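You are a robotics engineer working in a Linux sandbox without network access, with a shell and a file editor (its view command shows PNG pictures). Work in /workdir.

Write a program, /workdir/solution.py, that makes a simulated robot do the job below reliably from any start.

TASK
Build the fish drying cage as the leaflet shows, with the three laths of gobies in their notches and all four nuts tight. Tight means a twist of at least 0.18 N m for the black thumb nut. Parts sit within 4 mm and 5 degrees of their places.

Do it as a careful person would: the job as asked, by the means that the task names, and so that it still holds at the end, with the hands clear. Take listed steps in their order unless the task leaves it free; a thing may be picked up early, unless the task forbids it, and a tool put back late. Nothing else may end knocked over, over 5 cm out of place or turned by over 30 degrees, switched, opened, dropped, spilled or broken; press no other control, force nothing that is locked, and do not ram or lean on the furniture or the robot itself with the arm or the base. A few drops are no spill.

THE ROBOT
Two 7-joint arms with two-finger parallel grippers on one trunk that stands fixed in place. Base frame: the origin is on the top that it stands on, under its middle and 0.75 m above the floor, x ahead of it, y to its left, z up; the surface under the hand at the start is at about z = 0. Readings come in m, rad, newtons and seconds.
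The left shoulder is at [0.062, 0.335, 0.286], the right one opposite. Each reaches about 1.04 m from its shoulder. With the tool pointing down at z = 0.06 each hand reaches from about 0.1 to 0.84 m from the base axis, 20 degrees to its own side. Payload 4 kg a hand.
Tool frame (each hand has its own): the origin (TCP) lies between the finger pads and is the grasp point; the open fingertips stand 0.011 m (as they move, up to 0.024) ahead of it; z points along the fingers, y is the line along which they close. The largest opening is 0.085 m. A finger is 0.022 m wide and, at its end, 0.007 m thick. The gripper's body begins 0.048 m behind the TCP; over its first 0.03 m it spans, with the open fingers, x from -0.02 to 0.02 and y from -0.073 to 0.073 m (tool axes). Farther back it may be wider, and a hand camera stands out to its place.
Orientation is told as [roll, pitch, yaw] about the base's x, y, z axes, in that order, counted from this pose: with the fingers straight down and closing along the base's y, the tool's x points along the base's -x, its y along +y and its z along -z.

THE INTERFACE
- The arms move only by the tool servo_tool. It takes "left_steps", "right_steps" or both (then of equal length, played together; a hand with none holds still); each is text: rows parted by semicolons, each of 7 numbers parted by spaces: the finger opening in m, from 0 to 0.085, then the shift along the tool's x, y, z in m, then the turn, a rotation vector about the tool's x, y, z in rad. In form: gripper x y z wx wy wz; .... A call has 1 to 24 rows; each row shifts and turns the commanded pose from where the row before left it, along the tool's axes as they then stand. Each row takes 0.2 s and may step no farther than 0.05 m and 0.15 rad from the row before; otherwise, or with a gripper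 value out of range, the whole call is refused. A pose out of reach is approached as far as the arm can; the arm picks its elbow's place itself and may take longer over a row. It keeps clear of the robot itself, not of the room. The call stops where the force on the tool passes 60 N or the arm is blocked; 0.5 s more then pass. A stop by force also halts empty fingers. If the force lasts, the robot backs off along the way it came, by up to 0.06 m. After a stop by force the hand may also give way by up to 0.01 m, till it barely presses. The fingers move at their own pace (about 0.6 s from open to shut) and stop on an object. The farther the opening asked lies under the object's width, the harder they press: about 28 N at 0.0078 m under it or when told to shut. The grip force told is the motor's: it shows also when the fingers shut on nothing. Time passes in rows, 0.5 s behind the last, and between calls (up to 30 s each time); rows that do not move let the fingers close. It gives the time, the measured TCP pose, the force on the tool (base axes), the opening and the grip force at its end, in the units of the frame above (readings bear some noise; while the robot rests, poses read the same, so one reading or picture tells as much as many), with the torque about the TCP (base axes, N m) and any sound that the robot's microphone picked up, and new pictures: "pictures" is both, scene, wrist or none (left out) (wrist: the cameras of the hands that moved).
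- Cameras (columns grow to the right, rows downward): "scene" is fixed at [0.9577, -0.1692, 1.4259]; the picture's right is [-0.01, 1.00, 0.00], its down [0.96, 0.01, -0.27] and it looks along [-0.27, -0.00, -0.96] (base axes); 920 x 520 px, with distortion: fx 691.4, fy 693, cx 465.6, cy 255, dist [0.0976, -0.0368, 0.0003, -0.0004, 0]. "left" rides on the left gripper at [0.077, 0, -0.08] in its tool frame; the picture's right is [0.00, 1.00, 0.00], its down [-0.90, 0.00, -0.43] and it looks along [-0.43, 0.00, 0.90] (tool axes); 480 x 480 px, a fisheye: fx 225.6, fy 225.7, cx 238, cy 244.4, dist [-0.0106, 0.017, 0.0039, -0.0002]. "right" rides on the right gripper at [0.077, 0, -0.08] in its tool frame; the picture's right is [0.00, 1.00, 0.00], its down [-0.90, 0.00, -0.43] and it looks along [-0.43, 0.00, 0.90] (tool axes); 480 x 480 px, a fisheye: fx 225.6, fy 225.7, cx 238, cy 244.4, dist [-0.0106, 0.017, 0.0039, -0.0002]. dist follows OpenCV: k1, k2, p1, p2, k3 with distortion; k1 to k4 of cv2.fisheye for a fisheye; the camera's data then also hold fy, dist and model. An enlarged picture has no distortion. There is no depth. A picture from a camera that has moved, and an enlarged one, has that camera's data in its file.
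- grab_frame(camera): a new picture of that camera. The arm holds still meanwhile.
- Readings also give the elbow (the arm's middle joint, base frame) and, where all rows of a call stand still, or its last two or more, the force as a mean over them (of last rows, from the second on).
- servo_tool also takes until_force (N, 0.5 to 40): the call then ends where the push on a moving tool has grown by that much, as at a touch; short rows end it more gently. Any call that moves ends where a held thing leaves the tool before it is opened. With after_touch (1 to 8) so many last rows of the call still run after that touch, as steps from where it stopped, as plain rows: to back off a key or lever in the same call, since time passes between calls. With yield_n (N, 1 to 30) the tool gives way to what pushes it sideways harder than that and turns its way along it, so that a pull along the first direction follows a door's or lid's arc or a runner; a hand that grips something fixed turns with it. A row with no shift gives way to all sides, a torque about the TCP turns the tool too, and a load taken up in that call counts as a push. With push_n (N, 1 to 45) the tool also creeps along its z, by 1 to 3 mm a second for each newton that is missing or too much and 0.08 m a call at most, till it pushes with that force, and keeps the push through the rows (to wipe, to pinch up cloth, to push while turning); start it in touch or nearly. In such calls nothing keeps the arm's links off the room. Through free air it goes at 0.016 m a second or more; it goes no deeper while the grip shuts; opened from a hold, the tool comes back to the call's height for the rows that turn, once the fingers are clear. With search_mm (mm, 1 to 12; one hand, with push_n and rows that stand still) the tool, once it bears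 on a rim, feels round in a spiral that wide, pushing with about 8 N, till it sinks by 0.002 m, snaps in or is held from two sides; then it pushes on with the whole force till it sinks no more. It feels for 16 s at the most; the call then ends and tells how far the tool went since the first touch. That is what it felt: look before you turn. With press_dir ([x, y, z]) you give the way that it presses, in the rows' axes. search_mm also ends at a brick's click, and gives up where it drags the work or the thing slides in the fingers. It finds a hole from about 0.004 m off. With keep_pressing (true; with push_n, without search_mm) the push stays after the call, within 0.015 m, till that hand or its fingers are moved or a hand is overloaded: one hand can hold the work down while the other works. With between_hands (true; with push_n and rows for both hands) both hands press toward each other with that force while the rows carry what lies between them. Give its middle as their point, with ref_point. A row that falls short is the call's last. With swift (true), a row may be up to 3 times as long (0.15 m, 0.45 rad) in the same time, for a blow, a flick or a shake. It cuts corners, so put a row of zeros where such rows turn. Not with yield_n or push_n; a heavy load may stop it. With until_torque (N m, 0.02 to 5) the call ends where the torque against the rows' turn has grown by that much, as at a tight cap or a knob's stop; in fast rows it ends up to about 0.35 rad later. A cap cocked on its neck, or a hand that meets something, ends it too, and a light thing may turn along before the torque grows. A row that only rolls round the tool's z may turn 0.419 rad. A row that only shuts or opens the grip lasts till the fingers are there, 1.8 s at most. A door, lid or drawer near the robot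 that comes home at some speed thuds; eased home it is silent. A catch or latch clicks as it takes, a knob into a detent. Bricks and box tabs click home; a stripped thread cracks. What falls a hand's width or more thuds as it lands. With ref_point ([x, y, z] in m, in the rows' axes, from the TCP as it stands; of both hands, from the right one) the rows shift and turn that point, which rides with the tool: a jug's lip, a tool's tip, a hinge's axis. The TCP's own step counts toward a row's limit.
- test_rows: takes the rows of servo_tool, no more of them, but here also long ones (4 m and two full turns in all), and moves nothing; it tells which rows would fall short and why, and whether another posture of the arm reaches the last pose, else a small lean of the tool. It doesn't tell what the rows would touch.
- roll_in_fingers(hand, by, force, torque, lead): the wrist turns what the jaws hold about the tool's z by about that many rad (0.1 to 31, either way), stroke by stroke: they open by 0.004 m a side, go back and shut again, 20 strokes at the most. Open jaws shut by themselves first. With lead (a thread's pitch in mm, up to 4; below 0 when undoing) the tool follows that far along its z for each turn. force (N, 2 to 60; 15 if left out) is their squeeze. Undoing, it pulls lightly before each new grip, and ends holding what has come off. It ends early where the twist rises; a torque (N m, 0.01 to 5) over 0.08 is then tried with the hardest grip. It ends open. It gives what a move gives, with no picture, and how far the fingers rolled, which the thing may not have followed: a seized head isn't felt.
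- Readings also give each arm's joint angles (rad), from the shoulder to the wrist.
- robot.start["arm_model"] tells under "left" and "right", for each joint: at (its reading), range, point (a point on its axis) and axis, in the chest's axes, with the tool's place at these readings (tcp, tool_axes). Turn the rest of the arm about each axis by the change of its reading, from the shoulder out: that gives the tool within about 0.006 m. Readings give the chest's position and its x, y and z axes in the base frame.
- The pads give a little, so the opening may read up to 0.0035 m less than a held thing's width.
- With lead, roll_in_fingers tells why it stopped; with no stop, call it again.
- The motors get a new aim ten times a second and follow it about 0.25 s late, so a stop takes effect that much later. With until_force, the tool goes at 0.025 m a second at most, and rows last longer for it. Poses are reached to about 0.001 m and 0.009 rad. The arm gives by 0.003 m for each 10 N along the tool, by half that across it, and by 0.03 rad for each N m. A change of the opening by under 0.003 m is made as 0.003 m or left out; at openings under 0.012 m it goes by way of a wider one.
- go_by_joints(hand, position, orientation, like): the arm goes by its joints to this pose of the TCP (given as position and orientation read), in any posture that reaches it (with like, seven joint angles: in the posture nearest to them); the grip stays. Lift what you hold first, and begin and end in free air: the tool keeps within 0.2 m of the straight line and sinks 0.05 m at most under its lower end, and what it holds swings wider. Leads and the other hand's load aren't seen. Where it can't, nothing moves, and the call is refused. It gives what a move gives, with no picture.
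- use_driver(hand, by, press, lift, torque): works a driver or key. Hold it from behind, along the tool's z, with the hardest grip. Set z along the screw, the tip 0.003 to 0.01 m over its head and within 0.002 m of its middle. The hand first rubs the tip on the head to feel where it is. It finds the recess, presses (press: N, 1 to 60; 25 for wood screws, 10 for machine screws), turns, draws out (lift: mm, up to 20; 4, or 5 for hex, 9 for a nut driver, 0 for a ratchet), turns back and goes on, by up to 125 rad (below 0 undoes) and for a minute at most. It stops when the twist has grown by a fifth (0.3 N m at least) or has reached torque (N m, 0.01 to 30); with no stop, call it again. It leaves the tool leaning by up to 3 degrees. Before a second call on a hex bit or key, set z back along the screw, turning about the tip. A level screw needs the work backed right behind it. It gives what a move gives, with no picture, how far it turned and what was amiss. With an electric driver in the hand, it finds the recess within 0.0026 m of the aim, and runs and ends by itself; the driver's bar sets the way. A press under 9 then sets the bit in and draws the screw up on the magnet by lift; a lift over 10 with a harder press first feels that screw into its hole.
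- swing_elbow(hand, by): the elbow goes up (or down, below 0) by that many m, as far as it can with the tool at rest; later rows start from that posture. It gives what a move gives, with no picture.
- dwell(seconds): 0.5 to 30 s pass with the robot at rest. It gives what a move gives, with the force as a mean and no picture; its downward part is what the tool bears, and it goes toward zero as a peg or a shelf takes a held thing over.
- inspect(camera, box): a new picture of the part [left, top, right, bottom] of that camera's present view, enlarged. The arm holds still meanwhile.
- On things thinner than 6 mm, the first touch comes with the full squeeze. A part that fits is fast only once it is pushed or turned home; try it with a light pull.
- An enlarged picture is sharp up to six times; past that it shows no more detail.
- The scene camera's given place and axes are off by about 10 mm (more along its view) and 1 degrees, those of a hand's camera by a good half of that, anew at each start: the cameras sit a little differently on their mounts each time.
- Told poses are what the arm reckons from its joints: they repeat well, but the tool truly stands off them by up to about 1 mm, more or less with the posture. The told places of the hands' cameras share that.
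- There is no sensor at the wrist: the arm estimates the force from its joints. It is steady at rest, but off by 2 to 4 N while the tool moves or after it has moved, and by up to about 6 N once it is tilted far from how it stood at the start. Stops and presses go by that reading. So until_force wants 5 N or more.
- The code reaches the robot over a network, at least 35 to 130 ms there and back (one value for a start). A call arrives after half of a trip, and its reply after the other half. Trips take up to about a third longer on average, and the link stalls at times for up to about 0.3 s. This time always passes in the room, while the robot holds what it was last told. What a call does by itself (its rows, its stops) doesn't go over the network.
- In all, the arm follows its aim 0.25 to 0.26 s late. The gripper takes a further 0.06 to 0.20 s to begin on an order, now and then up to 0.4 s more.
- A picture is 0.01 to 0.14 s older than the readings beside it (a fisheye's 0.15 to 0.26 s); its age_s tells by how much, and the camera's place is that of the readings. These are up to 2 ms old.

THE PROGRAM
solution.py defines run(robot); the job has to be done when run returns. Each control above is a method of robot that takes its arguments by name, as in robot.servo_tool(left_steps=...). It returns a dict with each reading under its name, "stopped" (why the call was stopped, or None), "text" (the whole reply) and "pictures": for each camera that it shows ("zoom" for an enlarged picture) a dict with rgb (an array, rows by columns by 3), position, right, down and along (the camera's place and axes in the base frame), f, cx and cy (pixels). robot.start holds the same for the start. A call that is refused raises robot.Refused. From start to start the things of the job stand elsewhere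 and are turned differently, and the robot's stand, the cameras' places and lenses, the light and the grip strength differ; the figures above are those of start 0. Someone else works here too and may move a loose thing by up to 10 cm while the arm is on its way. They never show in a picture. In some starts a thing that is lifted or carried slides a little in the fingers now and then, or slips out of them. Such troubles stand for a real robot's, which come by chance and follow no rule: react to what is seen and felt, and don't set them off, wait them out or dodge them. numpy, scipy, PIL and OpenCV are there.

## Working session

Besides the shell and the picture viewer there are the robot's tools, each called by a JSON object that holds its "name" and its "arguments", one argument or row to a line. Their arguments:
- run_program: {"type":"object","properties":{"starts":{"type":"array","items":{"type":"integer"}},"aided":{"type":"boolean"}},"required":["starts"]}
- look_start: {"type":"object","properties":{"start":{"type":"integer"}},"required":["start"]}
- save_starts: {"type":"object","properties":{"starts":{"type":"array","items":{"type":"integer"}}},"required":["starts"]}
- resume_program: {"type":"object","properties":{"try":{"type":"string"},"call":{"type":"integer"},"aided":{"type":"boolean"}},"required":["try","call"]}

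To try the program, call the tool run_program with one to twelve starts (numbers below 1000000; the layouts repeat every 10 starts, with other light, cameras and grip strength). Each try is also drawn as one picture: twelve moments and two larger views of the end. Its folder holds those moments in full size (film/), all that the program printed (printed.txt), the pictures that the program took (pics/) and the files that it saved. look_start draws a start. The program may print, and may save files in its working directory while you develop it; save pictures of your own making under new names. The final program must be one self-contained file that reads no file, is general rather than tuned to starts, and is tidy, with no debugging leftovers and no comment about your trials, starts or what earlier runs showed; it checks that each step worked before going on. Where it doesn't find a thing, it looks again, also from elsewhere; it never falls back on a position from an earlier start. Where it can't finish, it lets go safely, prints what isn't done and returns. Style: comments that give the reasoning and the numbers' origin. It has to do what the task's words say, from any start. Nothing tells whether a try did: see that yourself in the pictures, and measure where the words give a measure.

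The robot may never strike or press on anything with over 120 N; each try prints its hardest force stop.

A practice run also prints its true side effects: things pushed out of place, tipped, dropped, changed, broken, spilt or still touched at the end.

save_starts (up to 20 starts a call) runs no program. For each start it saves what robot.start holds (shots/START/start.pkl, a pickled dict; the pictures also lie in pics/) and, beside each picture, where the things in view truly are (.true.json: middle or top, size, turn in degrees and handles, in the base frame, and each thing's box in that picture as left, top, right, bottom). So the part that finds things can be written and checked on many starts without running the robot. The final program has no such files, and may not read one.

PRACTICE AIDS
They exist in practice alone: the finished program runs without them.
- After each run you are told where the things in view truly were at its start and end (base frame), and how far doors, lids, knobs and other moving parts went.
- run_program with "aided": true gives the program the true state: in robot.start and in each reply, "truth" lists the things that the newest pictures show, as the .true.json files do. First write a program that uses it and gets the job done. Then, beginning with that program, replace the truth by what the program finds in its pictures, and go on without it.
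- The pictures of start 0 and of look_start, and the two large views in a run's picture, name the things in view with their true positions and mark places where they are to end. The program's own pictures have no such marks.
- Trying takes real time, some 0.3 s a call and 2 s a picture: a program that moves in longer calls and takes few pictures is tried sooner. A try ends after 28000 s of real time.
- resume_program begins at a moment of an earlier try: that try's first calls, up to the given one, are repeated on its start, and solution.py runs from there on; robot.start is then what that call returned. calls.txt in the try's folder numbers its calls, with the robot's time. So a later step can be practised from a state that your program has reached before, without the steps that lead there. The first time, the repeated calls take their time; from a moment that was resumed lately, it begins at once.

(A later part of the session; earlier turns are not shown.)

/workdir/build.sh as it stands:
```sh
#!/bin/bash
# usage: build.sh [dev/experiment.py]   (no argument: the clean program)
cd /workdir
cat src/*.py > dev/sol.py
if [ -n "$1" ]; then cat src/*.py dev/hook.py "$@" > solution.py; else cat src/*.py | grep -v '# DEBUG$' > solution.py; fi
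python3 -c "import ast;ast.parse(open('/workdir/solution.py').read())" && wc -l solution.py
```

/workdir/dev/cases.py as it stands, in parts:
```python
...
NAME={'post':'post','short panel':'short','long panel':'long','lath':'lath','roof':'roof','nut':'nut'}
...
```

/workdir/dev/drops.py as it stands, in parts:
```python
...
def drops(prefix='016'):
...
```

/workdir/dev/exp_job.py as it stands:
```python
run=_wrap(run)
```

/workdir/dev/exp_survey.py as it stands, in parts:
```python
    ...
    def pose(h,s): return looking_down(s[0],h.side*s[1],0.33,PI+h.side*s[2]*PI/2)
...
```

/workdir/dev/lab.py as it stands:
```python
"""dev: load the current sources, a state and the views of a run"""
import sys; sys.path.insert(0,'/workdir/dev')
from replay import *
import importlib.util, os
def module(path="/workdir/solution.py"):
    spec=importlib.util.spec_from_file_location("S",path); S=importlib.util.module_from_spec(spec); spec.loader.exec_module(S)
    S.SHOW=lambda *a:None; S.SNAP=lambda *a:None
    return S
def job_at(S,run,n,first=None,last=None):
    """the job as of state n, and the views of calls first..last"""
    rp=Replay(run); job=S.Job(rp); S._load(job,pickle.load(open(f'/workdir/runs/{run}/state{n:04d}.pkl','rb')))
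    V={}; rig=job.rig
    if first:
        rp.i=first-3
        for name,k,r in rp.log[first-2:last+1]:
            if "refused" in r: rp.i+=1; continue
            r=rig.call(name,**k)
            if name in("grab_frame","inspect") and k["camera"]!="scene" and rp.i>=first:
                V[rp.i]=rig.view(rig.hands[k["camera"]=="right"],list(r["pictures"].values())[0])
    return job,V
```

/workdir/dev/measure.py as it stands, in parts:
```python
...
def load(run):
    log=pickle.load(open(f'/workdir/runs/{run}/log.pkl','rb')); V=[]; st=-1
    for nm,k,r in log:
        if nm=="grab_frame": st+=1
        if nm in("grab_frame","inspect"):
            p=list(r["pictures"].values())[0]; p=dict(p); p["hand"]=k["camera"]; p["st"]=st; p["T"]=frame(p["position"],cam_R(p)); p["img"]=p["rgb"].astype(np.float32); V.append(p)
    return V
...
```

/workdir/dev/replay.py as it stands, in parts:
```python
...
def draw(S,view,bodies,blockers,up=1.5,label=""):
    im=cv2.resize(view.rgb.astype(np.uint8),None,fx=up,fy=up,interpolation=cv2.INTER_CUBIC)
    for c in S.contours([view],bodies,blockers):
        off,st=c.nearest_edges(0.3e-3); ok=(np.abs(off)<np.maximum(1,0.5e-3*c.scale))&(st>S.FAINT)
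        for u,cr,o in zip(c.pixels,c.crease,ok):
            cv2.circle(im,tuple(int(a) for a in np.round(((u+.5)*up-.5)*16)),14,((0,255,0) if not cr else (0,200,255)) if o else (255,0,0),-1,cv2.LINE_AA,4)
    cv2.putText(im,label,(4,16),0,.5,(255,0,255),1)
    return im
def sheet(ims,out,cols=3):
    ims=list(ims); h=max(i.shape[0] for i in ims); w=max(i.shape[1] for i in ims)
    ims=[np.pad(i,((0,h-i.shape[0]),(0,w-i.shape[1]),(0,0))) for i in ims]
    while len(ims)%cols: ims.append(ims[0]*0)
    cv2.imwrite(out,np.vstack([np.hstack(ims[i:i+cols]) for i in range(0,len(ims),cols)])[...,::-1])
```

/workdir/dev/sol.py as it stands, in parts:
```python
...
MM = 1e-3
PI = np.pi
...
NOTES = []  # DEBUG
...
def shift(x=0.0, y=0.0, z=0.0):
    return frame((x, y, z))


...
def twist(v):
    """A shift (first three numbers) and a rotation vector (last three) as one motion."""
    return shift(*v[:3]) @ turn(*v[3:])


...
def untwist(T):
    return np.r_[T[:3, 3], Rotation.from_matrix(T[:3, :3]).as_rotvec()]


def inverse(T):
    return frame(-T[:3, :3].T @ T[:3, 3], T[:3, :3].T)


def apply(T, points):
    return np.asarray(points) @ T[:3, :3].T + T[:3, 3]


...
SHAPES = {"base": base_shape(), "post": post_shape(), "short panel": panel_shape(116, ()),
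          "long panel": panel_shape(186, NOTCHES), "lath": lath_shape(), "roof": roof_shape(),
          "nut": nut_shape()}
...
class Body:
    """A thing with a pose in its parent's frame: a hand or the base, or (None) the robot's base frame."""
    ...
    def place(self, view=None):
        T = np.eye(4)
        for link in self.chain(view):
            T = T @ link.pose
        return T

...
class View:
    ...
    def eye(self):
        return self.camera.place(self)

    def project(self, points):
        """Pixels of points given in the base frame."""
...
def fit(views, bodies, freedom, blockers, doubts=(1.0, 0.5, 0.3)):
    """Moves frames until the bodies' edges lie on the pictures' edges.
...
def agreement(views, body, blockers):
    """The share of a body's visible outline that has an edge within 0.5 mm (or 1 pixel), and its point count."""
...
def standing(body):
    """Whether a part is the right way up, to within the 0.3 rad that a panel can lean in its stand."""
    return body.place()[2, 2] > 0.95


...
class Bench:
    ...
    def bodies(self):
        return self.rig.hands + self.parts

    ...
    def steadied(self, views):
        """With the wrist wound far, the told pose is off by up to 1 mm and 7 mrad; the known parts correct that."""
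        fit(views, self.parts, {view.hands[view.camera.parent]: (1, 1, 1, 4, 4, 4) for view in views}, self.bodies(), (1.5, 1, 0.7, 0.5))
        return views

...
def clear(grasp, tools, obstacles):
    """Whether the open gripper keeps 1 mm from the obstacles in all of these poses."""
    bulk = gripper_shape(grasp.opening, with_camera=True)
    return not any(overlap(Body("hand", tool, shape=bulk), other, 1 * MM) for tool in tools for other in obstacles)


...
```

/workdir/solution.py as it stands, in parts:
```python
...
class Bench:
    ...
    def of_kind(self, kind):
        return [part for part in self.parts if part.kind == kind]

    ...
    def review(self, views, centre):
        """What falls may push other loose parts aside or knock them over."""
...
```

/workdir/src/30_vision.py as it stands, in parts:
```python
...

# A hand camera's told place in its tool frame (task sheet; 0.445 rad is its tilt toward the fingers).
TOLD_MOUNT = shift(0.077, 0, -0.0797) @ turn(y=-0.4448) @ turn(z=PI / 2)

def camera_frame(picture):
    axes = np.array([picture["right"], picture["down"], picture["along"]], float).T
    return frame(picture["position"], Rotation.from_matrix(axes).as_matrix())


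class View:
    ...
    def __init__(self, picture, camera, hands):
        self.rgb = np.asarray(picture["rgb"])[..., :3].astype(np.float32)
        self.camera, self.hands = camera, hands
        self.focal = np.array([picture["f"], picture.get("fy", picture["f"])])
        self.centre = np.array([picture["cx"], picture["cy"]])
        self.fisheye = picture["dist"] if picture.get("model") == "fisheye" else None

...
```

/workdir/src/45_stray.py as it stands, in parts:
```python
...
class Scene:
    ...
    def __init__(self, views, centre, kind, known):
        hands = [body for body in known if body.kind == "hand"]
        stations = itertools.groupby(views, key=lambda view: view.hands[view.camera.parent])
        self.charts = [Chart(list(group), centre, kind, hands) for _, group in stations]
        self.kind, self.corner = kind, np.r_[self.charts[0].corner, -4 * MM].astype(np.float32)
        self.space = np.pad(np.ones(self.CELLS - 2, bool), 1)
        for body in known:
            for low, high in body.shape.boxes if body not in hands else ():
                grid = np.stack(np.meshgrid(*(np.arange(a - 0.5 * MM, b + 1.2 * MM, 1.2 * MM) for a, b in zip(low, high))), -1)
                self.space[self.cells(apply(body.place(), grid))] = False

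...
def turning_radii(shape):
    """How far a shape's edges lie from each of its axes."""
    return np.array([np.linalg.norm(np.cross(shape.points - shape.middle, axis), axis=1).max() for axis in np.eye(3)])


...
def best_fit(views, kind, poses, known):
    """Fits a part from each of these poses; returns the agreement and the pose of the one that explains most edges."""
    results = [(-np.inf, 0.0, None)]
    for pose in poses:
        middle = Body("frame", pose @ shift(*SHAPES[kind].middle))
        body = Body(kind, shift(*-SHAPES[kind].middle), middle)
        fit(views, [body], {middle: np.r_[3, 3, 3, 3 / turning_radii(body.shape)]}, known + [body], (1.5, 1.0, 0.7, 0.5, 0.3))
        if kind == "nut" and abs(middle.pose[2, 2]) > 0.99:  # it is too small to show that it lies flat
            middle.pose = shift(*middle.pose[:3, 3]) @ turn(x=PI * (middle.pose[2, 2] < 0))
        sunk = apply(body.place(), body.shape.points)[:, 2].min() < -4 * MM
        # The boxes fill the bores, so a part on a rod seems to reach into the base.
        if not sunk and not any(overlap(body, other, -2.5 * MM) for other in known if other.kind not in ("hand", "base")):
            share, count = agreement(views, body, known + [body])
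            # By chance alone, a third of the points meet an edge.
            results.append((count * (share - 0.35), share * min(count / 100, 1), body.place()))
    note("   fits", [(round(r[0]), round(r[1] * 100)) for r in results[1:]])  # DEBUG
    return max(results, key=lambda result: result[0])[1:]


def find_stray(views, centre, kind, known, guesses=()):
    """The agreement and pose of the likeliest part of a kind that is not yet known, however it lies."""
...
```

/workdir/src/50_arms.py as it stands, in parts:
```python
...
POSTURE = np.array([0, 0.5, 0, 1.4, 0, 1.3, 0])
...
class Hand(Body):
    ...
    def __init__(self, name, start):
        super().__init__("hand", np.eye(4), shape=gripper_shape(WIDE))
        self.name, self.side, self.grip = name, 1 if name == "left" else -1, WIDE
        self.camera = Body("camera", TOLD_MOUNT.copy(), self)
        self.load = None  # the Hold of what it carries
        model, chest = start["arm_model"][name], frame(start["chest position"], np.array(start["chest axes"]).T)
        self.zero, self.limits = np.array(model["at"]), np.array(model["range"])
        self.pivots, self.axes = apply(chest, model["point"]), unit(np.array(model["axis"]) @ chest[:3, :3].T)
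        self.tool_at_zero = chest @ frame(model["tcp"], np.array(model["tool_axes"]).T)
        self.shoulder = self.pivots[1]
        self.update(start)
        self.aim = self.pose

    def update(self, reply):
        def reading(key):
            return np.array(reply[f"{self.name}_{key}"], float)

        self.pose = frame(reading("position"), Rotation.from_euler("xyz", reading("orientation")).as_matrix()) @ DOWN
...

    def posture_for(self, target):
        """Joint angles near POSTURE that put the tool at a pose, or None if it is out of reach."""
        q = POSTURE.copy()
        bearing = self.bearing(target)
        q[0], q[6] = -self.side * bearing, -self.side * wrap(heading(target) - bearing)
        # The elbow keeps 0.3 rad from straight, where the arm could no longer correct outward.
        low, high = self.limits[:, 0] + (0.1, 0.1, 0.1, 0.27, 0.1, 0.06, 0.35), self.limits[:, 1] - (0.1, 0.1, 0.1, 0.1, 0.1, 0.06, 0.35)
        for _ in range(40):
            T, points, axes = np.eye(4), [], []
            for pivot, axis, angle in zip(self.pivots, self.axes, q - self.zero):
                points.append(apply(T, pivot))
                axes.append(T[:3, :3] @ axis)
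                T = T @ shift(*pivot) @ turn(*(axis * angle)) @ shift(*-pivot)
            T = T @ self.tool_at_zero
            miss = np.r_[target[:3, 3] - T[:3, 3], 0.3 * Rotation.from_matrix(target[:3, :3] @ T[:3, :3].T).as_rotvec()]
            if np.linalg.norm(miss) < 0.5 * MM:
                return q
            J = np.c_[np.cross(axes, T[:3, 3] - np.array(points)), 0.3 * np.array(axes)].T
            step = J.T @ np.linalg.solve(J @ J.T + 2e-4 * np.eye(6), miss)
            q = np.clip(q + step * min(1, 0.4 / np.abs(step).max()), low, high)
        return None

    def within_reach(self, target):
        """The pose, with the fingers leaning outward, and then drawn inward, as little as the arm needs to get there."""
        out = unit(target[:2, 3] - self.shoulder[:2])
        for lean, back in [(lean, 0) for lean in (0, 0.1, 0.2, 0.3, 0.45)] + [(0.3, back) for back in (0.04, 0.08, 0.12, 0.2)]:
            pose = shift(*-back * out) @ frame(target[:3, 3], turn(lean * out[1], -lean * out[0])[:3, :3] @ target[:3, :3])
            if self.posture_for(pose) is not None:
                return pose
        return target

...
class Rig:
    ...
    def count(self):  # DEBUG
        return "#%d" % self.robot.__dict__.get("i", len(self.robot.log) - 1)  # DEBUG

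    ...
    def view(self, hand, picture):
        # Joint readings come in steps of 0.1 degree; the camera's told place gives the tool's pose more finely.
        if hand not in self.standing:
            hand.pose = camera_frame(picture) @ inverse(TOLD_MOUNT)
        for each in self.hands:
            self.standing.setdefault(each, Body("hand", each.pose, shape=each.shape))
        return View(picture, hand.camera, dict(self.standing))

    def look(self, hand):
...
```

```bash
cd /workdir && cat dev/truth.py; grep -n "pick long" runs/018_start81/notes.txt; awk '/#3[5-9][0-9] pick long/,/SETBACK/' runs/018_start81/notes.txt | cut -c1-170 | head -60; python3 dev/truth.py 018_start81 long 360 420 | cut -c1-200 | head -40; ls runs/018_start81/*.jpg | tail -8
```

```text
import sys; sys.path.insert(0,'/workdir/dev')
from replay import *
# usage: truth.py run name first last : changes of the named things' true places
run=sys.argv[1]; log=load_log(run); name=sys.argv[2]; a,b=int(sys.argv[3]),int(sys.argv[4]); last=None
for j in range(a,min(b,len(log))):
    n,k,r=log[j]
    t=[(tuple(int(round(v*1000)) for v in x['centre']),x.get('yaw'),x.get('tilt')) for x in r.get("truth") or [] if name in x['name']]
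    h=[(s[0],[int(round(v*1000)) for v in r[s+'_position']],round(r[s+'_opening']*1000)) for s in('left','right') if s+'_steps' in k or k.get('hand')==s or k.get('camera')==s] if 'left_position' in r else ''
    new=[x for x in t if last is None or x not in last]
    print(j,n[:5],r.get('t'),h,new if new else '', (r.get('stopped') or '')[:60])
    if t: last=t
188:#327 pick long panel right share 0.94 moved [ 0.3  1.4  0.7 84.6  1.   0.4] [ 418.5 -264.5    8.4]
213:#369 pick long panel right share 0.94 moved [-0.3  2.3  0.9 89.2 -1.7 -0.2] [ 493.4 -264.7    8.4]
#369 pick long panel right share 0.94 moved [-0.3  2.3  0.9 89.2 -1.7 -0.2] [ 493.4 -264.7    8.4]
   miss [-0.6 -0.4 -0.4 -1.7 -3.4 -4.4]
   there 0.93 251
   opening 6.1 18.4 [ 1.4 -0.4  1.3]
   refit 0.91 0.91 [-0.3 -0.  -0.  -3.9  0.2 -0.6] [-0.3 -0.  -0.  -3.9  0.2 -0.6]
#376    held share 0.91 [1.  0.  0.5 0.  0.1 0. ] -> [ 0.7 -0.   0.4 -3.9  0.3 -0.6]
   refit 0.86 0.69 [-0.4  0.9 -1.3  7.4  0.9  4.8] [-0.1  0.4  9.2  3.7  0.   0.9]
   refit 0.86 0.86 [ 0.1  0.2 -0.8  3.2  0.7 -1.2] [ 0.1  0.2 -0.8  3.2  0.7 -1.2]
#380 far share 0.86 [ 0.3  1.  -1.7  6.7  1.9  3. ] [-3.   0.1 -0.5]
   base 0.82 [471.2  25.9  28.3] 1571
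   base 0.83 [471.2  25.8  28.3] 1571
   miss [ 1.1  0.4  1.3  2.1 -2.1 -0.6]
   miss [ 0.8  0.7  1.8 -0.8 -5.6  0.7]
   miss [ 1.  -0.   1.1 -1.   0.9  2.1]
   miss [ 0.9 -0.   1.3  1.  -1.1  2.6]
   call 391 servo_tool STOP stopped in row 5 (right hand): touch | t: 489.9
#391    peck True [ 2.8 -0.4 14.7 -2.7 -6.8  3. ] [-0.6  2.2  0.6]
   home True [  2.9  -0.1 149.7  -2.7  -6.8   3. ] [-0.6  2.2  0.6]
   levelled at 126.10726597787267
   refit 0.85 0.78 [-0.2 -0.5 -1.2 -0.3  0.7 -5.3] [  0.4   0.1 -10.   -2.6   0.2  -0.5]
   refit 0.87 0.87 [-0.   0.1 -0.  -0.   0.4 -1.2] [-0.   0.1 -0.  -0.   0.4 -1.2]
   base 0.75 [471.8  25.1  28.3] 1560
   miss [-2.  -1.  -1.7 -8.8  9.3 29.3]
   miss [-0.1  1.7 -0.3  7.5  2.9 -5.3]
   miss [ 0.   0.8 -0.3  1.1  4.1  2.8]
   miss [ 0.1 -0.  -0.4  1.7  2.9  2.3]
   call 405 servo_tool STOP stopped in row 9 (right hand): touch | t: 505.0
#405    peck True [-0.4 -0.9  4.3 -1.   6.1  3.6] [0.2 1.5 1.8]
   home True [ -0.4  -0.5 139.3  -1.    6.1   3.6] [0.2 1.5 1.8]
   levelled at 125.17916493264505
   refit 0.78 0.77 [-1.3  0.2  2.4 -1.7 -1.1  6.3] [-0.4  0.   8.8 -3.2  0.3  3.9]
   refit 0.85 0.85 [-0.1 -0.1  0.3 -0.4 -0.1  2.6] [-0.1 -0.1  0.3 -0.4 -0.1  2.6]
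   base 0.72 [472.1  25.   28.3] 1562
   miss [ -1.4   0.1  -2.4  -1.6  -2.4 -16.1]
   miss [-0.   0.5 -0.8 -0.8 -2.5  1.5]
   call 415 servo_tool STOP stopped in row 8 (right hand): touch | t: 517.0
#415    peck True [-0.2 -1.6  7.2 -5.1 -1.7  2.3] [-0.3  1.3 -0.4]
   home True [ -0.2  -1.3 142.2  -5.1  -1.7   2.3] [-0.3  1.3 -0.4]
   levelled at 120.67868811589713
   refit 0.83 0.83 [-0.2 -0.2  1.3  0.9 -0.7  3.9] [-0.2 -0.2  1.3  0.9 -0.7  3.9]
   refit 0.86 0.86 [-0.  -0.2  0.  -0.4 -0.2  1.2] [-0.  -0.2  0.  -0.4 -0.2  1.2]
   base 0.73 [471.8  25.   28.3] 1562
   miss [-1.9 -1.2 -1.4  0.3  4.7  6.5]
   miss [ 0.  -0.3 -0.3  0.2  4.8 -1.9]
   call 425 servo_tool STOP stopped in row 11 (right hand): touch | t: 530.0
#425    peck True [ 1.3 -0.2  0.8 -0.6  6.1 -2.6] [ 1.   0.6 -0.1]
   home True [  1.3   0.2 135.8  -0.6   6.1  -2.6] [ 1.   0.6 -0.1]
   levelled at 120.75962813966102
   refit 0.83 0.83 [-0.3 -0.1  1.7 -0.7 -0.5  3.8] [-0.3 -0.1  1.7 -0.7 -0.5  3.8]
   refit 0.86 0.86 [-0.  -0.1  0.2 -0.7 -0.   1.1] [-0.  -0.1  0.2 -0.7 -0.   1.1]
   base 0.71 [471.9  25.   28.3] 1561
   miss [  2.4   2.1  -1.9   1.6  -6.8 -15. ]
   miss [ 0.2 -0.7  0.4 -0.2  5.6  2.6]
   miss [ 0.3 -1.   0.1 -5.7 -1.8  2.8]
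   miss [ 0.6  0.7 -0.1  2.2 -6.9  2.9]
   call 439 servo_tool STOP stopped in row 12 (right hand): touch | t: 545.8
#439    peck True [-0.9 -0.1  0.   1.1 -5.2  2.4] [ 0.3 -0.2  1. ]
   home True [ -0.9   0.2 135.    1.1  -5.2   2.4] [ 0.3 -0.2  1. ]
   levelled at 120.95230021080408
   refit 0.81 0.81 [-0.1 -0.1  0.8  1.4 -0.4  2.9] [-0.1 -0.1  0.8  1.4 -0.4  2.9]
360 servo 455.1 [('r', [407, 25, 249], 24)] [((407, 26, 95), 90.0, 0), ((503, -265, 74), 90.0, 8)] 
361 grab_ None   
362 inspe None   
363 servo 461.8 [('r', [446, -346, 250], 24)]  
364 grab_ None   
365 inspe None   
366 inspe None   
367 servo 464.6 [('r', [506, -266, 187], 24)]  
368 grab_ None   
369 inspe None   
370 servo 466.9 [('r', [505, -266, 173], 43)]  
371 servo 469.5 [('r', [503, -266, 138], 43)]  
372 grab_ None   
373 servo 471.0 [('r', [503, -266, 138], 6)] [((498, -265, 74), 90.0, 4)] 
374 servo 471.8 [('r', [503, -266, 138], 6)]  
375 grab_ None   
376 inspe None   
377 servo 474.7 [('r', [505, -266, 174], 6)] [((500, -265, 98), 90.0, 4)] 
378 servo 478.5 [('r', [537, 25, 342], 6)] [((536, 20, 263), 90.0, 1)] 
379 grab_ None   
380 inspe None   
381 servo 482.5 [('r', [536, 26, 308], 6)] [((536, 21, 229), 90.0, 0)] 
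382 grab_ None   
383 inspe None   
384 grab_ None   
385 servo 485.5 [('r', [535, 26, 308], 6)]  
386 grab_ None   
387 servo 486.8 [('r', [536, 26, 307], 6)]  
388 grab_ None   
389 servo 488.1 [('r', [536, 26, 308], 6)]  
390 grab_ None   
391 servo 489.9 [('r', [536, 28, 306], 6)] [((536, 22, 228), 90.0, 1)] stopped in row 5 (right hand): the force on the tool changed
392 servo 491.1 [('r', [536, 26, 307], 6)] [((536, 21, 229), 91.0, 0)] 
393 servo 491.9 [('r', [541, 26, 307], 6)] [((539, 21, 229), 90.0, 2)] 
394 servo 495.7 [('r', [540, 31, 282], 6)] [((407, 22, 99), 90.0, 2), ((539, 23, 213), 90.0, 10)] 
395 servo 497.1 [('r', [537, 23, 304], 6)] [((408, 26, 95), 90.0, 0), ((539, 21, 234), 91.0, 4)] 
396 grab_ None   
397 inspe None   
398 grab_ None  [((539, 22, 233), 91.0, 4)] 
399 servo 499.8 [('r', [536, 25, 305], 6)] [((536, 23, 235), 89.0, 3)] 
runs/018_start81/v0334_held.jpg
runs/018_start81/v0338_far.jpg
runs/018_start81/v0341_hover.jpg
runs/018_start81/v0362_placed.jpg
runs/018_start81/v0369_pick.jpg
runs/018_start81/v0376_held.jpg
runs/018_start81/v0380_far.jpg
runs/018_start81/v0383_hover.jpg
```

```bash
cd /workdir && grep -n -A14 "SETBACK" runs/018_start79/notes.txt | cut -c1-190 | head -50; grep "== state" runs/018_start79/notes.txt | tail -3; cat dev/replay.py
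```

```text
457:SETBACK #772 the nut has been moved
458-   elbow [  53.9   61.6   36.   113.8  -20.9  142.4 -231.1]
459-   cands [61.5 59.2 58.2 58.1 47.5 47.  46.6 45.4]
460-   fits [(-106, 7), (124, 59), (122, 59), (127, 60), (27, 51), (17, 45), (9, 41), (23, 49)]
461-   fits [(130, 61), (172, 82)]
462-#792 guess nut 0.82 [638.4  -1.2   7.7]
463-   cands [72.4 59.2 58.6 58.5 46.6 46.4 45.6 43.3]
464-   fits [(253, 66), (256, 66), (200, 53), (195, 52), (8, 42), (3, 38), (1, 36), (-1, 33)]
465-   fits [(240, 64), (206, 53)]
466-#808 close nut 0.64 (array([638.3,  -1.4,  18.1]), 0)
467-   base 0.80 [ 473.5 -174.1   29.1] 1563
468-   there 0.00 0
469-   there 0.00 0
470-   there 0.00 0
471-== state 824 t 1552.2 fill
472:SETBACK #824 a nut is not to be seen
473-   cands [58.9 58.5 56.9 56.3 50.4 48.7 46.  45.8]
474-   fits [(-116, 4), (93, 54), (91, 53), (110, 57), (90, 54), (15, 44), (11, 42), (12, 42)]
475-   fits [(105, 56), (145, 75)]
476-#842 guess nut 0.75 [638.4  -1.2   7.8]
477-   cands [71.7 70.5 69.8 58.3 48.  45.4 43.7 40. ]
478-   fits [(262, 66), (264, 67), (262, 67), (268, 67), (201, 53), (6, 40), (14, 47), (3, 37)]
479-   fits [(252, 65), (176, 50)]
480-#858 close nut 0.65 (array([638. ,  -1.6,  18.2]), 10)
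481-   cands [76.7 76.1 74.8 74.4 63.1 62.9 55.5 54.8]
482-   fits [(-112, 5), (194, 84), (188, 83), (193, 84), (193, 84), (137, 60), (134, 60), (135, 61)]
483-   fits [(189, 83), (136, 60)]
484-#874 guess nut 0.83 [639.   -1.2   8.8]
485-   cands [69.9 69.6 69.  58.1 46.2 45.9 42.7 41.4]
486-   fits [(241, 64), (239, 64), (267, 67), (251, 65), (194, 52), (8, 38), (6, 40), (14, 47)]
--
558:SETBACK #1150 a nut is not to be seen
559-   cands [61.6 61.  61.  58.8 49.6 47.9 47.3 47.2]
560-   fits [(-97, 9), (124, 60), (126, 60), (125, 60), (121, 59), (16, 45), (14, 43), (25, 51)]
561-   fits [(128, 60), (180, 84)]
562-#1168 guess nut 0.84 [638.5  -1.1   7.7]
563-   cands [72.4 70.7 69.4 67.7 46.3 45.6 43.5 42.8]
564-   fits [(290, 70), (272, 68), (300, 71), (305, 71), (264, 67), (7, 38), (17, 48), (3, 38)]
565-   fits [(285, 69), (190, 52)]
566-#1184 close nut 0.69 (array([638. ,  -1.3,  17.4]), 0)
567-   base 0.79 [ 473.5 -174.1   29.1] 1563
568-   there 0.00 0
569-   there 0.00 0
570-   there 0.00 0
571-== state 1200 t 2278.6 fill
572:SETBACK #1200 a nut is not to be seen
573-   cands [58.4 58.2 57.4 56.8 47.  46.7 46.4 46.1]
574-   fits [(-98, 9), (111, 57), (85, 52), (97, 54), (111, 57), (13, 42), (-2, 34), (29, 52)]
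575-   fits [(113, 57), (144, 74)]
576-#1218 guess nut 0.74 [638.3  -1.4   8. ]
== state 824 t 1552.2 fill
== state 1150 t 2181.6 fill
== state 1200 t 2278.6 fill
"""dev: load logs, replay them, draw overlays"""
import sys, pickle, importlib, cv2, numpy as np, glob
sys.path.insert(0,'/workdir/dev')
def load_log(run):
    log=pickle.load(open(f'/workdir/runs/{run}/log.pkl','rb'))
    return log
def unpack(r):
    r=dict(r)
    if r.get("pictures"): r["pictures"]={c:dict(p,rgb=cv2.imdecode(p["rgb"],1)) for c,p in r["pictures"].items()}
    return r
class End(BaseException): pass
class Replay:
    class Refused(Exception): pass
    def __init__(s,run,stop=None):
        s.log=load_log(run); s.start=unpack(s.log[0][2]); s.i=0; s.stop=stop
    def __getattr__(s,name):
        def g(**k):
            s.i+=1
            if s.i>=len(s.log) or (s.stop and s.i>s.stop): raise End(f"end at {s.i}")
            n,kk,r=s.log[s.i]
            if n!=name: raise End(f"diverged at {s.i}: {name} vs {n}")
            if "refused" in r: raise s.Refused(r["refused"])
            return unpack(r)
        return g
def views_of(S,run,stop=None):
    """all views of a log, with a rig"""
    log=load_log(run); rp=Replay(run); rig=S.Rig(rp); V=[]
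    for n,k,r in log[1:stop]:
        if "refused" in r: rp.i+=1; continue
        r=rig.call(n,**k)
        if n in("grab_frame","inspect") and k["camera"]!="scene":
            h=rig.hands[k["camera"]=="right"]; v=rig.view(h,list(r["pictures"].values())[0]); v.index=rp.i; V.append(v)
    return rig,V
def draw(S,view,bodies,blockers,up=1.5,label=""):
    im=cv2.resize(view.rgb.astype(np.uint8),None,fx=up,fy=up,interpolation=cv2.INTER_CUBIC)
    for c in S.contours([view],bodies,blockers):
        off,st=c.nearest_edges(0.3e-3); ok=(np.abs(off)<np.maximum(1,0.5e-3*c.scale))&(st>S.FAINT)
        for u,cr,o in zip(c.pixels,c.crease,ok):
            cv2.circle(im,tuple(int(a) for a in np.round(((u+.5)*up-.5)*16)),14,((0,255,0) if not cr else (0,200,255)) if o else (255,0,0),-1,cv2.LINE_AA,4)
    cv2.putText(im,label,(4,16),0,.5,(255,0,255),1)
    return im
def sheet(ims,out,cols=3):
    ims=list(ims); h=max(i.shape[0] for i in ims); w=max(i.shape[1] for i in ims)
    ims=[np.pad(i,((0,h-i.shape[0]),(0,w-i.shape[1]),(0,0))) for i in ims]
    while len(ims)%cols: ims.append(ims[0]*0)
    cv2.imwrite(out,np.vstack([np.hstack(ims[i:i+cols]) for i in range(0,len(ims),cols)])[...,::-1])
```

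```bash
cd /workdir/dev && cat > t12.py <<'E'
from lab import *
S=module(); np.set_printoptions(precision=1,suppress=True,linewidth=200)
job,V=job_at(S,'018_start79',824,845,858); V=list(V.values()); b=job.bench
b.steadied(V)
body=S.Body('nut',S.shift(.6386,-.0015,.0085))
S.fit(V,[body],{body:(2,2,0.01,0,0,0)},b.bodies()+[body],(1.5,1,.7,.5,.3)); print(body.pose[:3,3]*1e3,S.agreement(V,body,b.bodies()+[body]))
ims=[]
for v in V[1::2]:
    print(v.focal, S.agreement([v],body,b.bodies()+[body]))
    im=draw(S,v,[body],b.bodies()+[body],2); c=np.clip(v.project(S.apply(body.pose,body.shape.middle))[0]*2,250,960-250).astype(int)
    ims.append(im[c[1]-250:c[1]+250,c[0]-250:c[0]+250])
sheet(ims,'/tmp/a.png',3)
E
python3 t12.py
```

```text
[638.1  -1.1   8.5] (np.float64(0.6958287904403468), 828)
[1481.7 1481.7] (np.float64(0.8774464432693344), 144)
[1393.3 1393.3] (np.float64(0.8769934324337962), 142)
[1342.3 1342.3] (np.float64(0.47441862131994805), 122)
[1379.7 1379.7] (np.float64(0.4086623117442687), 142)
[1476.4 1476.4] (np.float64(0.4907235000076958), 144)
```

View /tmp/a.png

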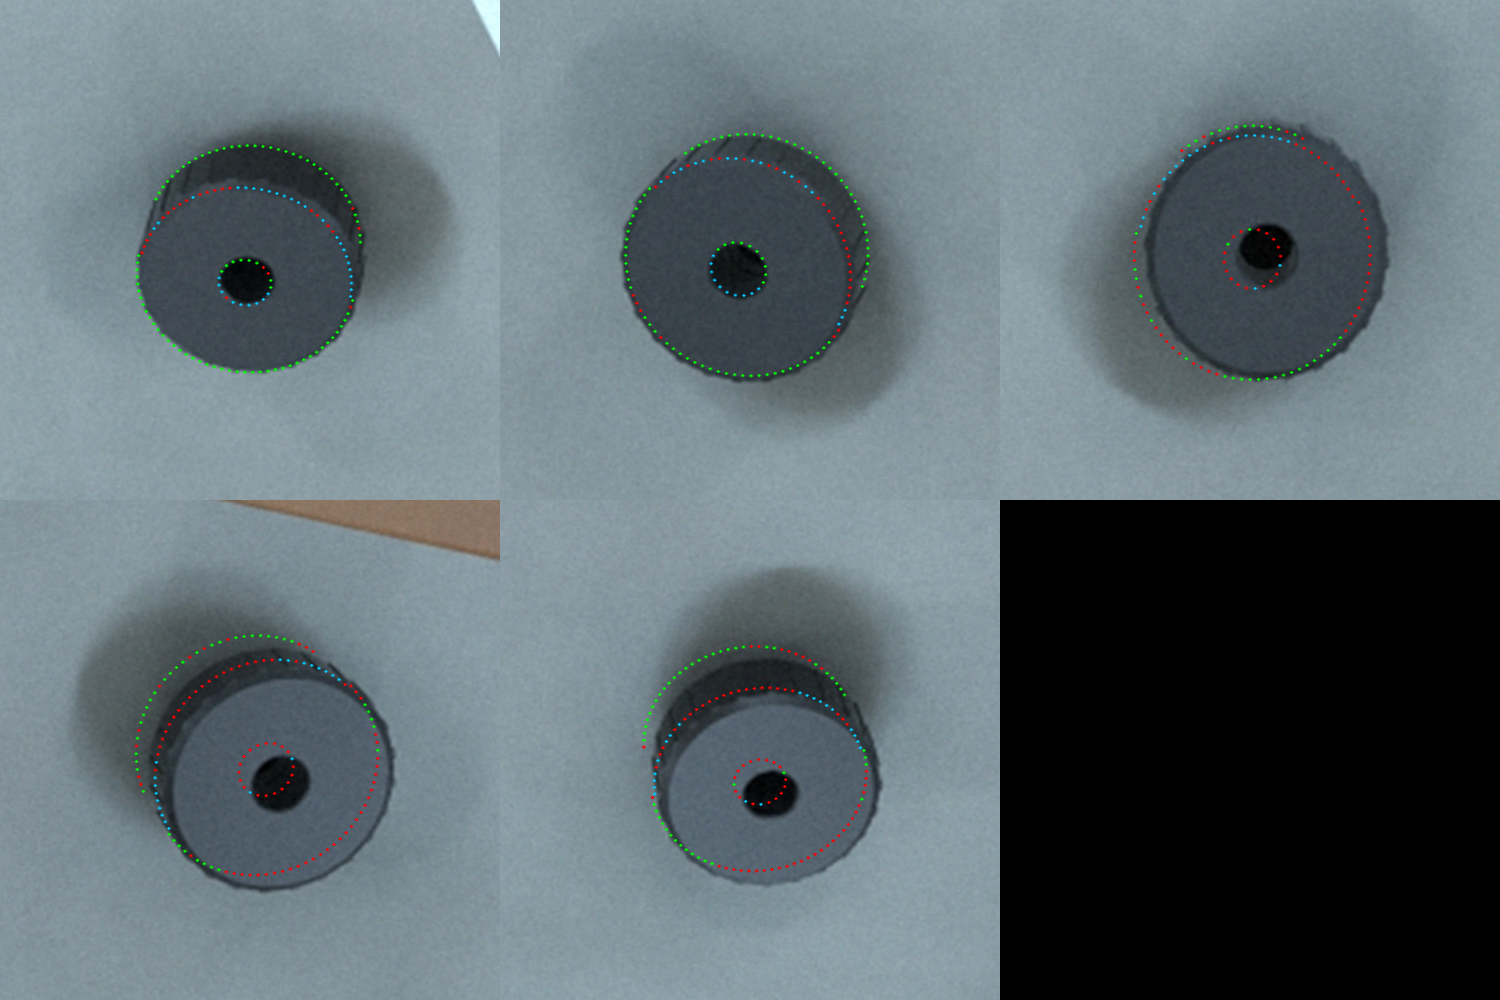

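```bash
cd /workdir/dev && cat > t12.py <<'E'
from lab import *
S=module(); np.set_printoptions(precision=1,suppress=True,linewidth=200)
for steady in (0,1):
    job,V=job_at(S,'018_start79',824,845,858); V=list(V.values()); b=job.bench
    st=[v.hands[v.camera.parent] for v in V[::2]]; p0=[s.pose for s in st]
    if steady:
        b.steadied(V)
        for s,p,v in zip(st,p0,V[::2]): print(' stance',S.untwist(S.inverse(p)@s.pose)*1e3,[(q.kind,round(S.agreement([v],q,b.bodies())[0],2),S.agreement([v],q,b.bodies())[1]) for q in b.parts if S.agreement([v],q,b.bodies())[1]>30])
    for v in V[1::2]:
        body=S.Body('nut',S.shift(.6386,-.0015,.0085))
        S.fit([v],[body],{body:(3,3,0.01,0,0,0)},b.bodies()+[body],(2,1.5,1,.7,.5,.3)); print(steady,body.pose[:3,3]*1e3,S.agreement([v],body,b.bodies()+[body]), v.eye()[:3,3]*1e3)
print(S.untwist(S.inverse(S.TOLD_MOUNT)@V[0].camera.pose)*1e3)
log=job.rig.robot.log
print([x['centre'] for x in log[858][2]['truth'] if 'nut' in x['name']])
E
python3 t12.py
```

```text
0 [639.3  -1.    8.5] (np.float64(0.8843321215665026), 144) [ 520.6 -155.8  351.1]
0 [638.4  -1.3   8.5] (np.float64(0.8517468375137792), 142) [ 658.  -121.7  351.1]
0 [638.7  -2.8   8.5] (np.float64(0.93996025623142), 123) [668.8  20.1 351.3]
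0 [639.7  -2.5   8.5] (np.float64(0.8985626827505377), 142) [537.   74.5 350.7]
0 [640.4  -1.7   8.5] (np.float64(0.9056357630684649), 144) [445.1 -34.1 351.1]
 stance [ 0.1  1.1  0.4  0.4  2.4 -3.3] [('roof', np.float64(0.98), 213), ('nut', np.float64(0.83), 42), ('nut', np.float64(0.88), 38)]
 stance [-0.9  1.1 -0.7  4.   3.6 -4.3] [('base', np.float64(0.76), 112), ('roof', np.float64(0.86), 286), ('long panel', np.float64(0.86), 86), ('post', np.float64(0.9), 52), ('post', np.float64(0.84), 42), ('nut', np.float64(0.79), 38)]
 stance [-0.8 -0.9 -1.6 -4.6  5.3 -4. ] [('base', np.float64(0.76), 146), ('roof', np.float64(0.84), 147), ('long panel', np.float64(0.82), 58), ('short panel', np.float64(0.34), 37), ('post', np.float64(0.86), 50), ('post', np.float64(0.86), 45)]
 stance [ 0.4 -0.7 -0.8 -4.5 -0.9 -2.5] [('base', np.float64(0.7), 97), ('roof', np.float64(0.94), 154), ('short panel', np.float64(0.85), 61), ('post', np.float64(0.57), 33), ('post', np.float64(0.89), 52), ('nut', np.float64(0.94), 35)]
 stance [ 0.6  0.4 -1.5 -3.7  2.3 -2.5] [('base', np.float64(0.78), 85), ('roof', np.float64(0.82), 291), ('nut', np.float64(0.81), 47), ('nut', np.float64(0.95), 34)]
1 [637.7  -1.2   8.5] (np.float64(0.8843321215665026), 144) [ 519.9 -155.3  350.9]
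1 [638.1  -0.9   8.5] (np.float64(0.8336986374915759), 142) [ 656.3 -121.7  352.1]
1 [639.1  -2.7   8.5] (np.float64(0.9452397797613834), 122) [666.9  20.9 353.3]
1 [640.3  -2.3   8.5] (np.float64(0.9156476725782783), 142) [535.6  74.7 351.4]
1 [640.1   0.2   8.5] (np.float64(0.9059734349042402), 144) [444.7 -34.1 352.8]
[-3.7 -3.3 -2.6  3.1 -0.2 -0.6]
[[0.537, -0.275, 0.18], [0.407, -0.274, 0.18], [0.409, -0.074, 0.18], [0.639, -0.002, 0.016]]
```

```bash
cd /workdir && python3 - <<'E'
import re
def sub(path,a,b,n=1):
    s=open(path).read(); assert s.count(a)>=1,(path,a); open(path,'w').write(s.replace(a,b) if n==0 else s.replace(a,b,n))
# 2. told mount
sub('src/30_vision.py','''# A hand camera's told place in its tool frame (task sheet; 0.445 rad is its tilt toward the fingers).
TOLD_MOUNT =''','''# A hand camera's place in its tool frame (task sheet; 0.445 rad is its tilt toward the fingers).
MOUNT =''')
sub('src/50_arms.py','''        self.camera = Body("camera", TOLD_MOUNT.copy(), self)
''','')
sub('src/50_arms.py','''        self.update(start)
        self.aim = self.pose
''','''        self.update(start)
        self.aim = self.pose
        # The camera's told place differs from the task sheet's only where that exceeds one reading's noise.
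        off = untwist(inverse(self.pose @ MOUNT) @ camera_frame(start["pictures"][name]))
        self.told = MOUNT @ twist(off * (np.abs(off) > np.array([2, 2, 1, 8, 8, 8]) * MM))
        self.camera = Body("camera", self.told, self)
''')
sub('src/50_arms.py','''        if hand not in self.standing:
            hand.pose = camera_frame(picture) @ inverse(TOLD_MOUNT)
        for each in self.hands:
            self.standing.setdefault(each, Body("hand", each.pose, shape=each.shape))
''','''        for each in self.hands:
            self.standing.setdefault(each, Body("hand", each.pose, shape=each.shape))
        hand.pose = self.standing[hand].pose = camera_frame(picture) @ inverse(hand.told)
''')
# 1. reach regardless of roll
sub('src/50_arms.py','''    def posture_for(self, target):
        """Joint angles near POSTURE that put the tool at a pose, or None if it is out of reach."""''','''    def posture_for(self, target, any_roll=False):
        """Joint angles near POSTURE that put the tool at a pose, or None if it is out of reach."""''')
sub('src/50_arms.py','''        low, high = self.limits[:, 0] + (0.1, 0.1, 0.1, 0.27, 0.1, 0.06, 0.35), self.limits[:, 1] - (0.1, 0.1, 0.1, 0.1, 0.1, 0.06, 0.35)
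''','''        margin = np.array([0.1, 0.1, 0.1, 0.1, 0.1, 0.06, -PI if any_roll else 0.35])
        low, high = self.limits[:, 0] + margin + (0, 0, 0, 0.17, 0, 0, 0), self.limits[:, 1] - margin
''')
sub('src/50_arms.py','''            if self.posture_for(pose) is not None:
                return pose''','''            if self.posture_for(pose, any_roll=True) is not None:
                return pose''')
# 5. floating stances
sub('src/45_stray.py','''    results = [(-np.inf, 0.0, None)]
    for pose in poses:
        middle = Body("frame", pose @ shift(*SHAPES[kind].middle))
        body = Body(kind, shift(*-SHAPES[kind].middle), middle)
        fit(views, [body], {middle: np.r_[3, 3, 3, 3 / turning_radii(body.shape)]}, known + [body], (1.5, 1.0, 0.7, 0.5, 0.3))
''','''    results, stances = [(-np.inf, 0.0, None)], {view.stance: view.stance.pose for view in views}
    for pose in poses:
        middle = Body("frame", pose @ shift(*SHAPES[kind].middle))
        body = Body(kind, shift(*-SHAPES[kind].middle), middle)
        # From all round, the told poses disagree by about 1 mm on the table, so they give a little too.
        freedom = {middle: np.r_[3, 3, 3, 3 / turning_radii(body.shape)], **dict.fromkeys(stances, (0, 0, 0, 1, 1, 0))}
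        fit(views, [body], freedom, known + [body], (1.5, 1.0, 0.7, 0.5, 0.3))
''')
sub('src/45_stray.py','''            results.append((count * (share - 0.35), share * min(count / 100, 1), body.place()))
''','''            results.append((count * (share - 0.35), share * min(count / 100, 1), body.place()))
        for stance, told in stances.items():
            stance.pose = told
''')
sub('src/45_stray.py','key=lambda view: view.hands[view.camera.parent])','key=lambda view: view.stance)')
sub('src/60_bench.py','view.hands[view.camera.parent]','view.stance',0)
sub('src/30_vision.py','''        self.camera, self.hands = camera, hands
''','''        self.camera, self.hands, self.stance = camera, hands, hands.get(camera.parent)
''')
E
sed -i 's/S.TOLD_MOUNT/S.MOUNT/' dev/*.py; ./build.sh dev/exp_job.py; cd dev; cat > t12.py <<'E'
from lab import *
S=module(); np.set_printoptions(precision=1,suppress=True,linewidth=200)
for steady in (0,1):
  for a,e in ((845,858),(829,842)):
    job,V=job_at(S,'018_start79',824,a,e); V=list(V.values()); b=job.bench
    if steady: b.steadied(V)
    S.NOTES.clear(); sh,p=S.find_stray(V,np.array([.638,0,.02]),'nut',b.bodies()); print(steady,len(V),round(sh,2),p[:3,3]*1e3,S.NOTES)
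E
python3 t12.py
```

```text
2236 solution.py
0 10 0.9 [638.7  -2.1  11.2] ['   cands [80.5 63.5 56.8 56.5 48.4 46.5 44.9 43.3]', '   fits [(454, 89), (291, 60), (291, 60), (5, 37), (11, 46), (0, 33), (13, 45), (12, 41)]', '   fits [(454, 90), (293, 61)]']
0 10 0.92 [639.2  -2.3  11. ] ['   cands [78.7 77.9 77.6 72.1 63.1 62.6 62.5 62.5]', '   fits [(212, 92), (211, 92), (212, 92), (212, 92), (147, 64), (152, 65), (148, 64), (150, 65)]', '   fits [(212, 92), (149, 64)]']
1 10 0.86 [638.4  -1.5  10.5] ['   cands [71.1 69.4 69.3 66.3 47.  45.  44.5 43.8]', '   fits [(427, 86), (425, 86), (424, 86), (428, 87), (-1, 34), (3, 38), (-5, 28), (-3, 26)]', '   fits [(424, 86), (269, 58)]']
1 10 0.63 [638.   -7.2  24.9] ['   cands [58.9 58.6 56.7 55.4 49.  47.2 46.9 46.6]', '   fits [(128, 61), (125, 60), (140, 62), (135, 62), (9, 40), (9, 41), (17, 46), (-3, 33)]', '   fits [(147, 63), (125, 68)]']
```

```bash
cd /workdir/dev && cat > t13.py <<'E'
from drops import *
import time
from cases import NAME
S=module(); np.set_printoptions(precision=0,suppress=True,linewidth=200)
D=drops('016'); steady=int(sys.argv[1])
for j,d in enumerate(D):
    job,V=job_at(S,d['run'],d['state'],d['state']+3,d['last']); V=list(V.values()); log=job.rig.robot.log; b=job.bench
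    lost=min([p for p in b.kit if p.lost and p.kind==d['kind']],key=lambda p:np.linalg.norm(p.pose[:3,3]-d['at']))
    centre=S.apply(lost.pose,lost.shape.middle); t0=time.time(); S.NOTES.clear()
    T={}
    for i in range(d['state'],d['last']+1):
        for x in log[i][2].get('truth') or []:
            if NAME[d['kind']] in x['name']: T[tuple(x['centre'])]=x
    if steady: b.steadied(V)
    b.review(V,np.r_[centre[:2],0.04])
    share,pose=S.find_stray(V,centre,d['kind'],b.bodies())
    new=[x for x in T.values() if all(np.linalg.norm(S.apply(p.place(),p.shape.middle)-x['centre'])>0.004 for p in b.of_kind(d['kind']))]
    if pose is None or not new: print(j,d['kind'].replace(' ','_'),share,-1,0,flush=True); continue
    mid=S.apply(pose,S.SHAPES[d['kind']].middle); x=min(new,key=lambda x:np.linalg.norm(mid-x['centre']))
    print(j,d['kind'].replace(' ','_'),'%.2f %.1f %.1f'%(share,np.linalg.norm(mid-x['centre'])*1e3,(mid-x['centre'])[2]*1e3),flush=True)
E
export OMP_NUM_THREADS=1 OPENBLAS_NUM_THREADS=1; cp ../solution.py /tmp/sol_t13.py; sed -i 's#S=module()#S=module("/tmp/sol_t13.py")#' t13.py; (python3 t13.py 0 > /tmp/t13_0.txt 2>&1 &) ; (python3 t13.py 1 > /tmp/t13_1.txt 2>&1 &) ; sleep 5; cd ..; awk '/SETBACK/,0' runs/018_start82/notes.txt | grep -v "cands\|fits\|miss\|refit\|there" | cut -c1-260 | head -50
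```

```text
SETBACK #124 the post does not sit
   base 0.80 [472.2  24.6  26.7] 1573
== state 143 t 195.8 fill
plan [('right', array([   0. ,   -8. ,  134.4, -114.9,  114.9,   22.9]), 24.0), ('left', array([  0. ,  15. ,  67. ,  69.3,  69.3, -69.3]), 24.0), ('right', array([  -0. ,   -0. ,  127. , -127.3,  127.3,    0. ]), 24.0)]
#152 pick post right share 0.94 moved [ 0.2  2.6  0.9 -0.4  0.2 -5.1] [530.8 -76.4  22.3]
   opening 24.1 39.5 [-1.4  1.4 -0.9]
#162    held share 0.73 [-2.8  0.   6.7  0.  -4.1  0. ] -> [ 1.1 -0.   6.6  2.7 -3.7 -2.5]
   base 0.82 [477.3  26.   26.7] 1620
== state 188 t 256.0 fill
plan [('right', array([   0. ,   -8. ,  134.4, -114.9,  114.9,   22.9]), 24.0), ('left', array([  0. ,  15. ,  67. ,  69.3,  69.3, -69.3]), 24.0), ('right', array([   0.,   -0.,  127., -180.,    0.,    0.]), 24.0)]
#199 meeting share 0.91 [  2.7   0.2  -1.5   2.3 -71.5   6.3]
#202    taker share 0.93 [  2.3   0.1  -1.3  -0.1 -73.6  -1.7]
   opening 24.1 40.0 [ 0.  -1.2  2.6]
#209    held share 0.94 [ 0.2  0.  -0.2  0.  -2.9  0. ] -> [ 0.3 -0.1 -0.3  0.4 -2.9  1.9]
#226 meeting share 0.76 [ 0.3 -0.4 -0.1  0.3  5.7  7.9]
#230    taker share 0.92 [ 8.1 -4.1  0.3 -1.4 -3.8  1. ]
   opening 24.1 40.0 [ 1.2  0.  -0.4]
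#240    held share 0.71 [-3.7  0.   7.3  0.   2.1  0. ] -> [-2.9 -0.2  7.3  0.5  1.9 -0.4]
#251 far share 0.90 [-1.5  0.1  4.3 -0.5 -2.2  0.5] [ 0.4 -1.2 -1.1]
   base 0.74 [474.6  26.   26.7] 1628
   base 0.71 [474.7  26.1  26.7] 1628
#259    peck False [ 3.8  0.4 -0.6  1.5  0.7 -2. ] [-0.7 -0.4 -0.7]
   call 260 servo_tool STOP stopped in row 1 (right hand): touch | t: 360.6
   home True [  3.1   0.3 154.6  -0.5   1.7  -2. ] [-0.5 -0.4  0.3]
   base 0.69 [475.   25.9  26.7] 1628
#270    peck False [ 3.2  0.9 -1.   3.  -3.  -2. ] [-0.1 -2.5 -2.2]
   call 271 servo_tool STOP stopped in row 1 (right hand): touch | t: 369.4
   home True [  2.3   0.9 155.7   3.   -1.   -2. ] [-0.6 -1.9 -1. ]
   base 0.71 [475.   25.9  26.7] 1628
#279    peck False [ 4.8  0.6 -1.1 -2.7  1.5 -2.4] [-0.3 -0.4 -2.3]
   call 280 servo_tool STOP stopped in row 1 (right hand): touch | t: 377.0
   home True [  3.8   0.7 155.8  -2.7   3.5  -2.4] [-0.4 -0.7 -1.1]
   base 0.68 [474.9  25.6  26.7] 1628
#292    peck False [ 3.1  1.8 -1.3 -0.8 -9.7 -2.5] [ 0.1 -1.1 -1.3]
   call 293 servo_tool STOP stopped in row 1 (right hand): touch | t: 387.1
   home True [  2.1   2.  155.6  -0.8  -7.7  -2.5] [-0.8 -1.7 -0.4]
   base 0.71 [475.   25.8  26.7] 1628
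#305    peck False [ 5.5 -0.4 -1.  -1.1 -8.4 -2.8] [-0.2  0.7 -1. ]
   call 306 servo_tool STOP stopped in row 1 (right hand): touch | t: 397.3
   home True [  4.7  -0.2 155.8  -1.1  -6.4  -2.8] [-0.3  0.4 -0.2]
   base 0.73 [474.8  26.1  26.7] 1628
#318    peck False [ 3.3  1.7 -1.   0.2 -5.7 -2.3] [-0.3 -0.2 -2. ]
   call 319 servo_tool STOP stopped in row 1 (right hand): touch | t: 407.4
   home True [  2.6   1.8 156.2   0.2  -5.7  -2.3] [-0.2  0.2 -1.1]
   base 0.69 [475.1  26.1  26.7] 1627
#329    peck False [ 2.9 -0.4 -0.6  5.7  1.6 -2.2] [-0.3 -0.8 -1.5]
   call 330 servo_tool STOP stopped in row 1 (right hand): touch | t: 416.4
   home True [  2.   -0.7 155.8   3.7   3.6  -2.3] [-0.6 -1.1 -1.6]
   base 0.70 [474.9  25.9  26.7] 1629
#338    peck False [ 6.4  0.8 -0.6 -1.8 -0.2 -3.4] [-0.2  0.5 -1.2]
```

```bash
cd /workdir && ls shots | head -30; python3 - <<'E'
import json,glob
for f in sorted(glob.glob('shots/*/pics/*scene*.true.json'))[:12]:
    T=json.load(open(f)); T=T if isinstance(T,list) else T.get('things',T)
    print(f.split('/')[1],[(x['name'],x.get('centre') or x.get('top'),x.get('size'),x.get('yaw')) for x in T if not any(k in x['name'] for k in('post','panel','lath','nut','roof'))])
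E
```

```text
0
1
107
11
12
123453
13
14
15
16
2
27
3
4
5
555551
6
8
9
987654
0 []
1 []
107 []
11 []
12 []
123453 []
13 []
14 []
15 []
16 []
2 []
27 []
```

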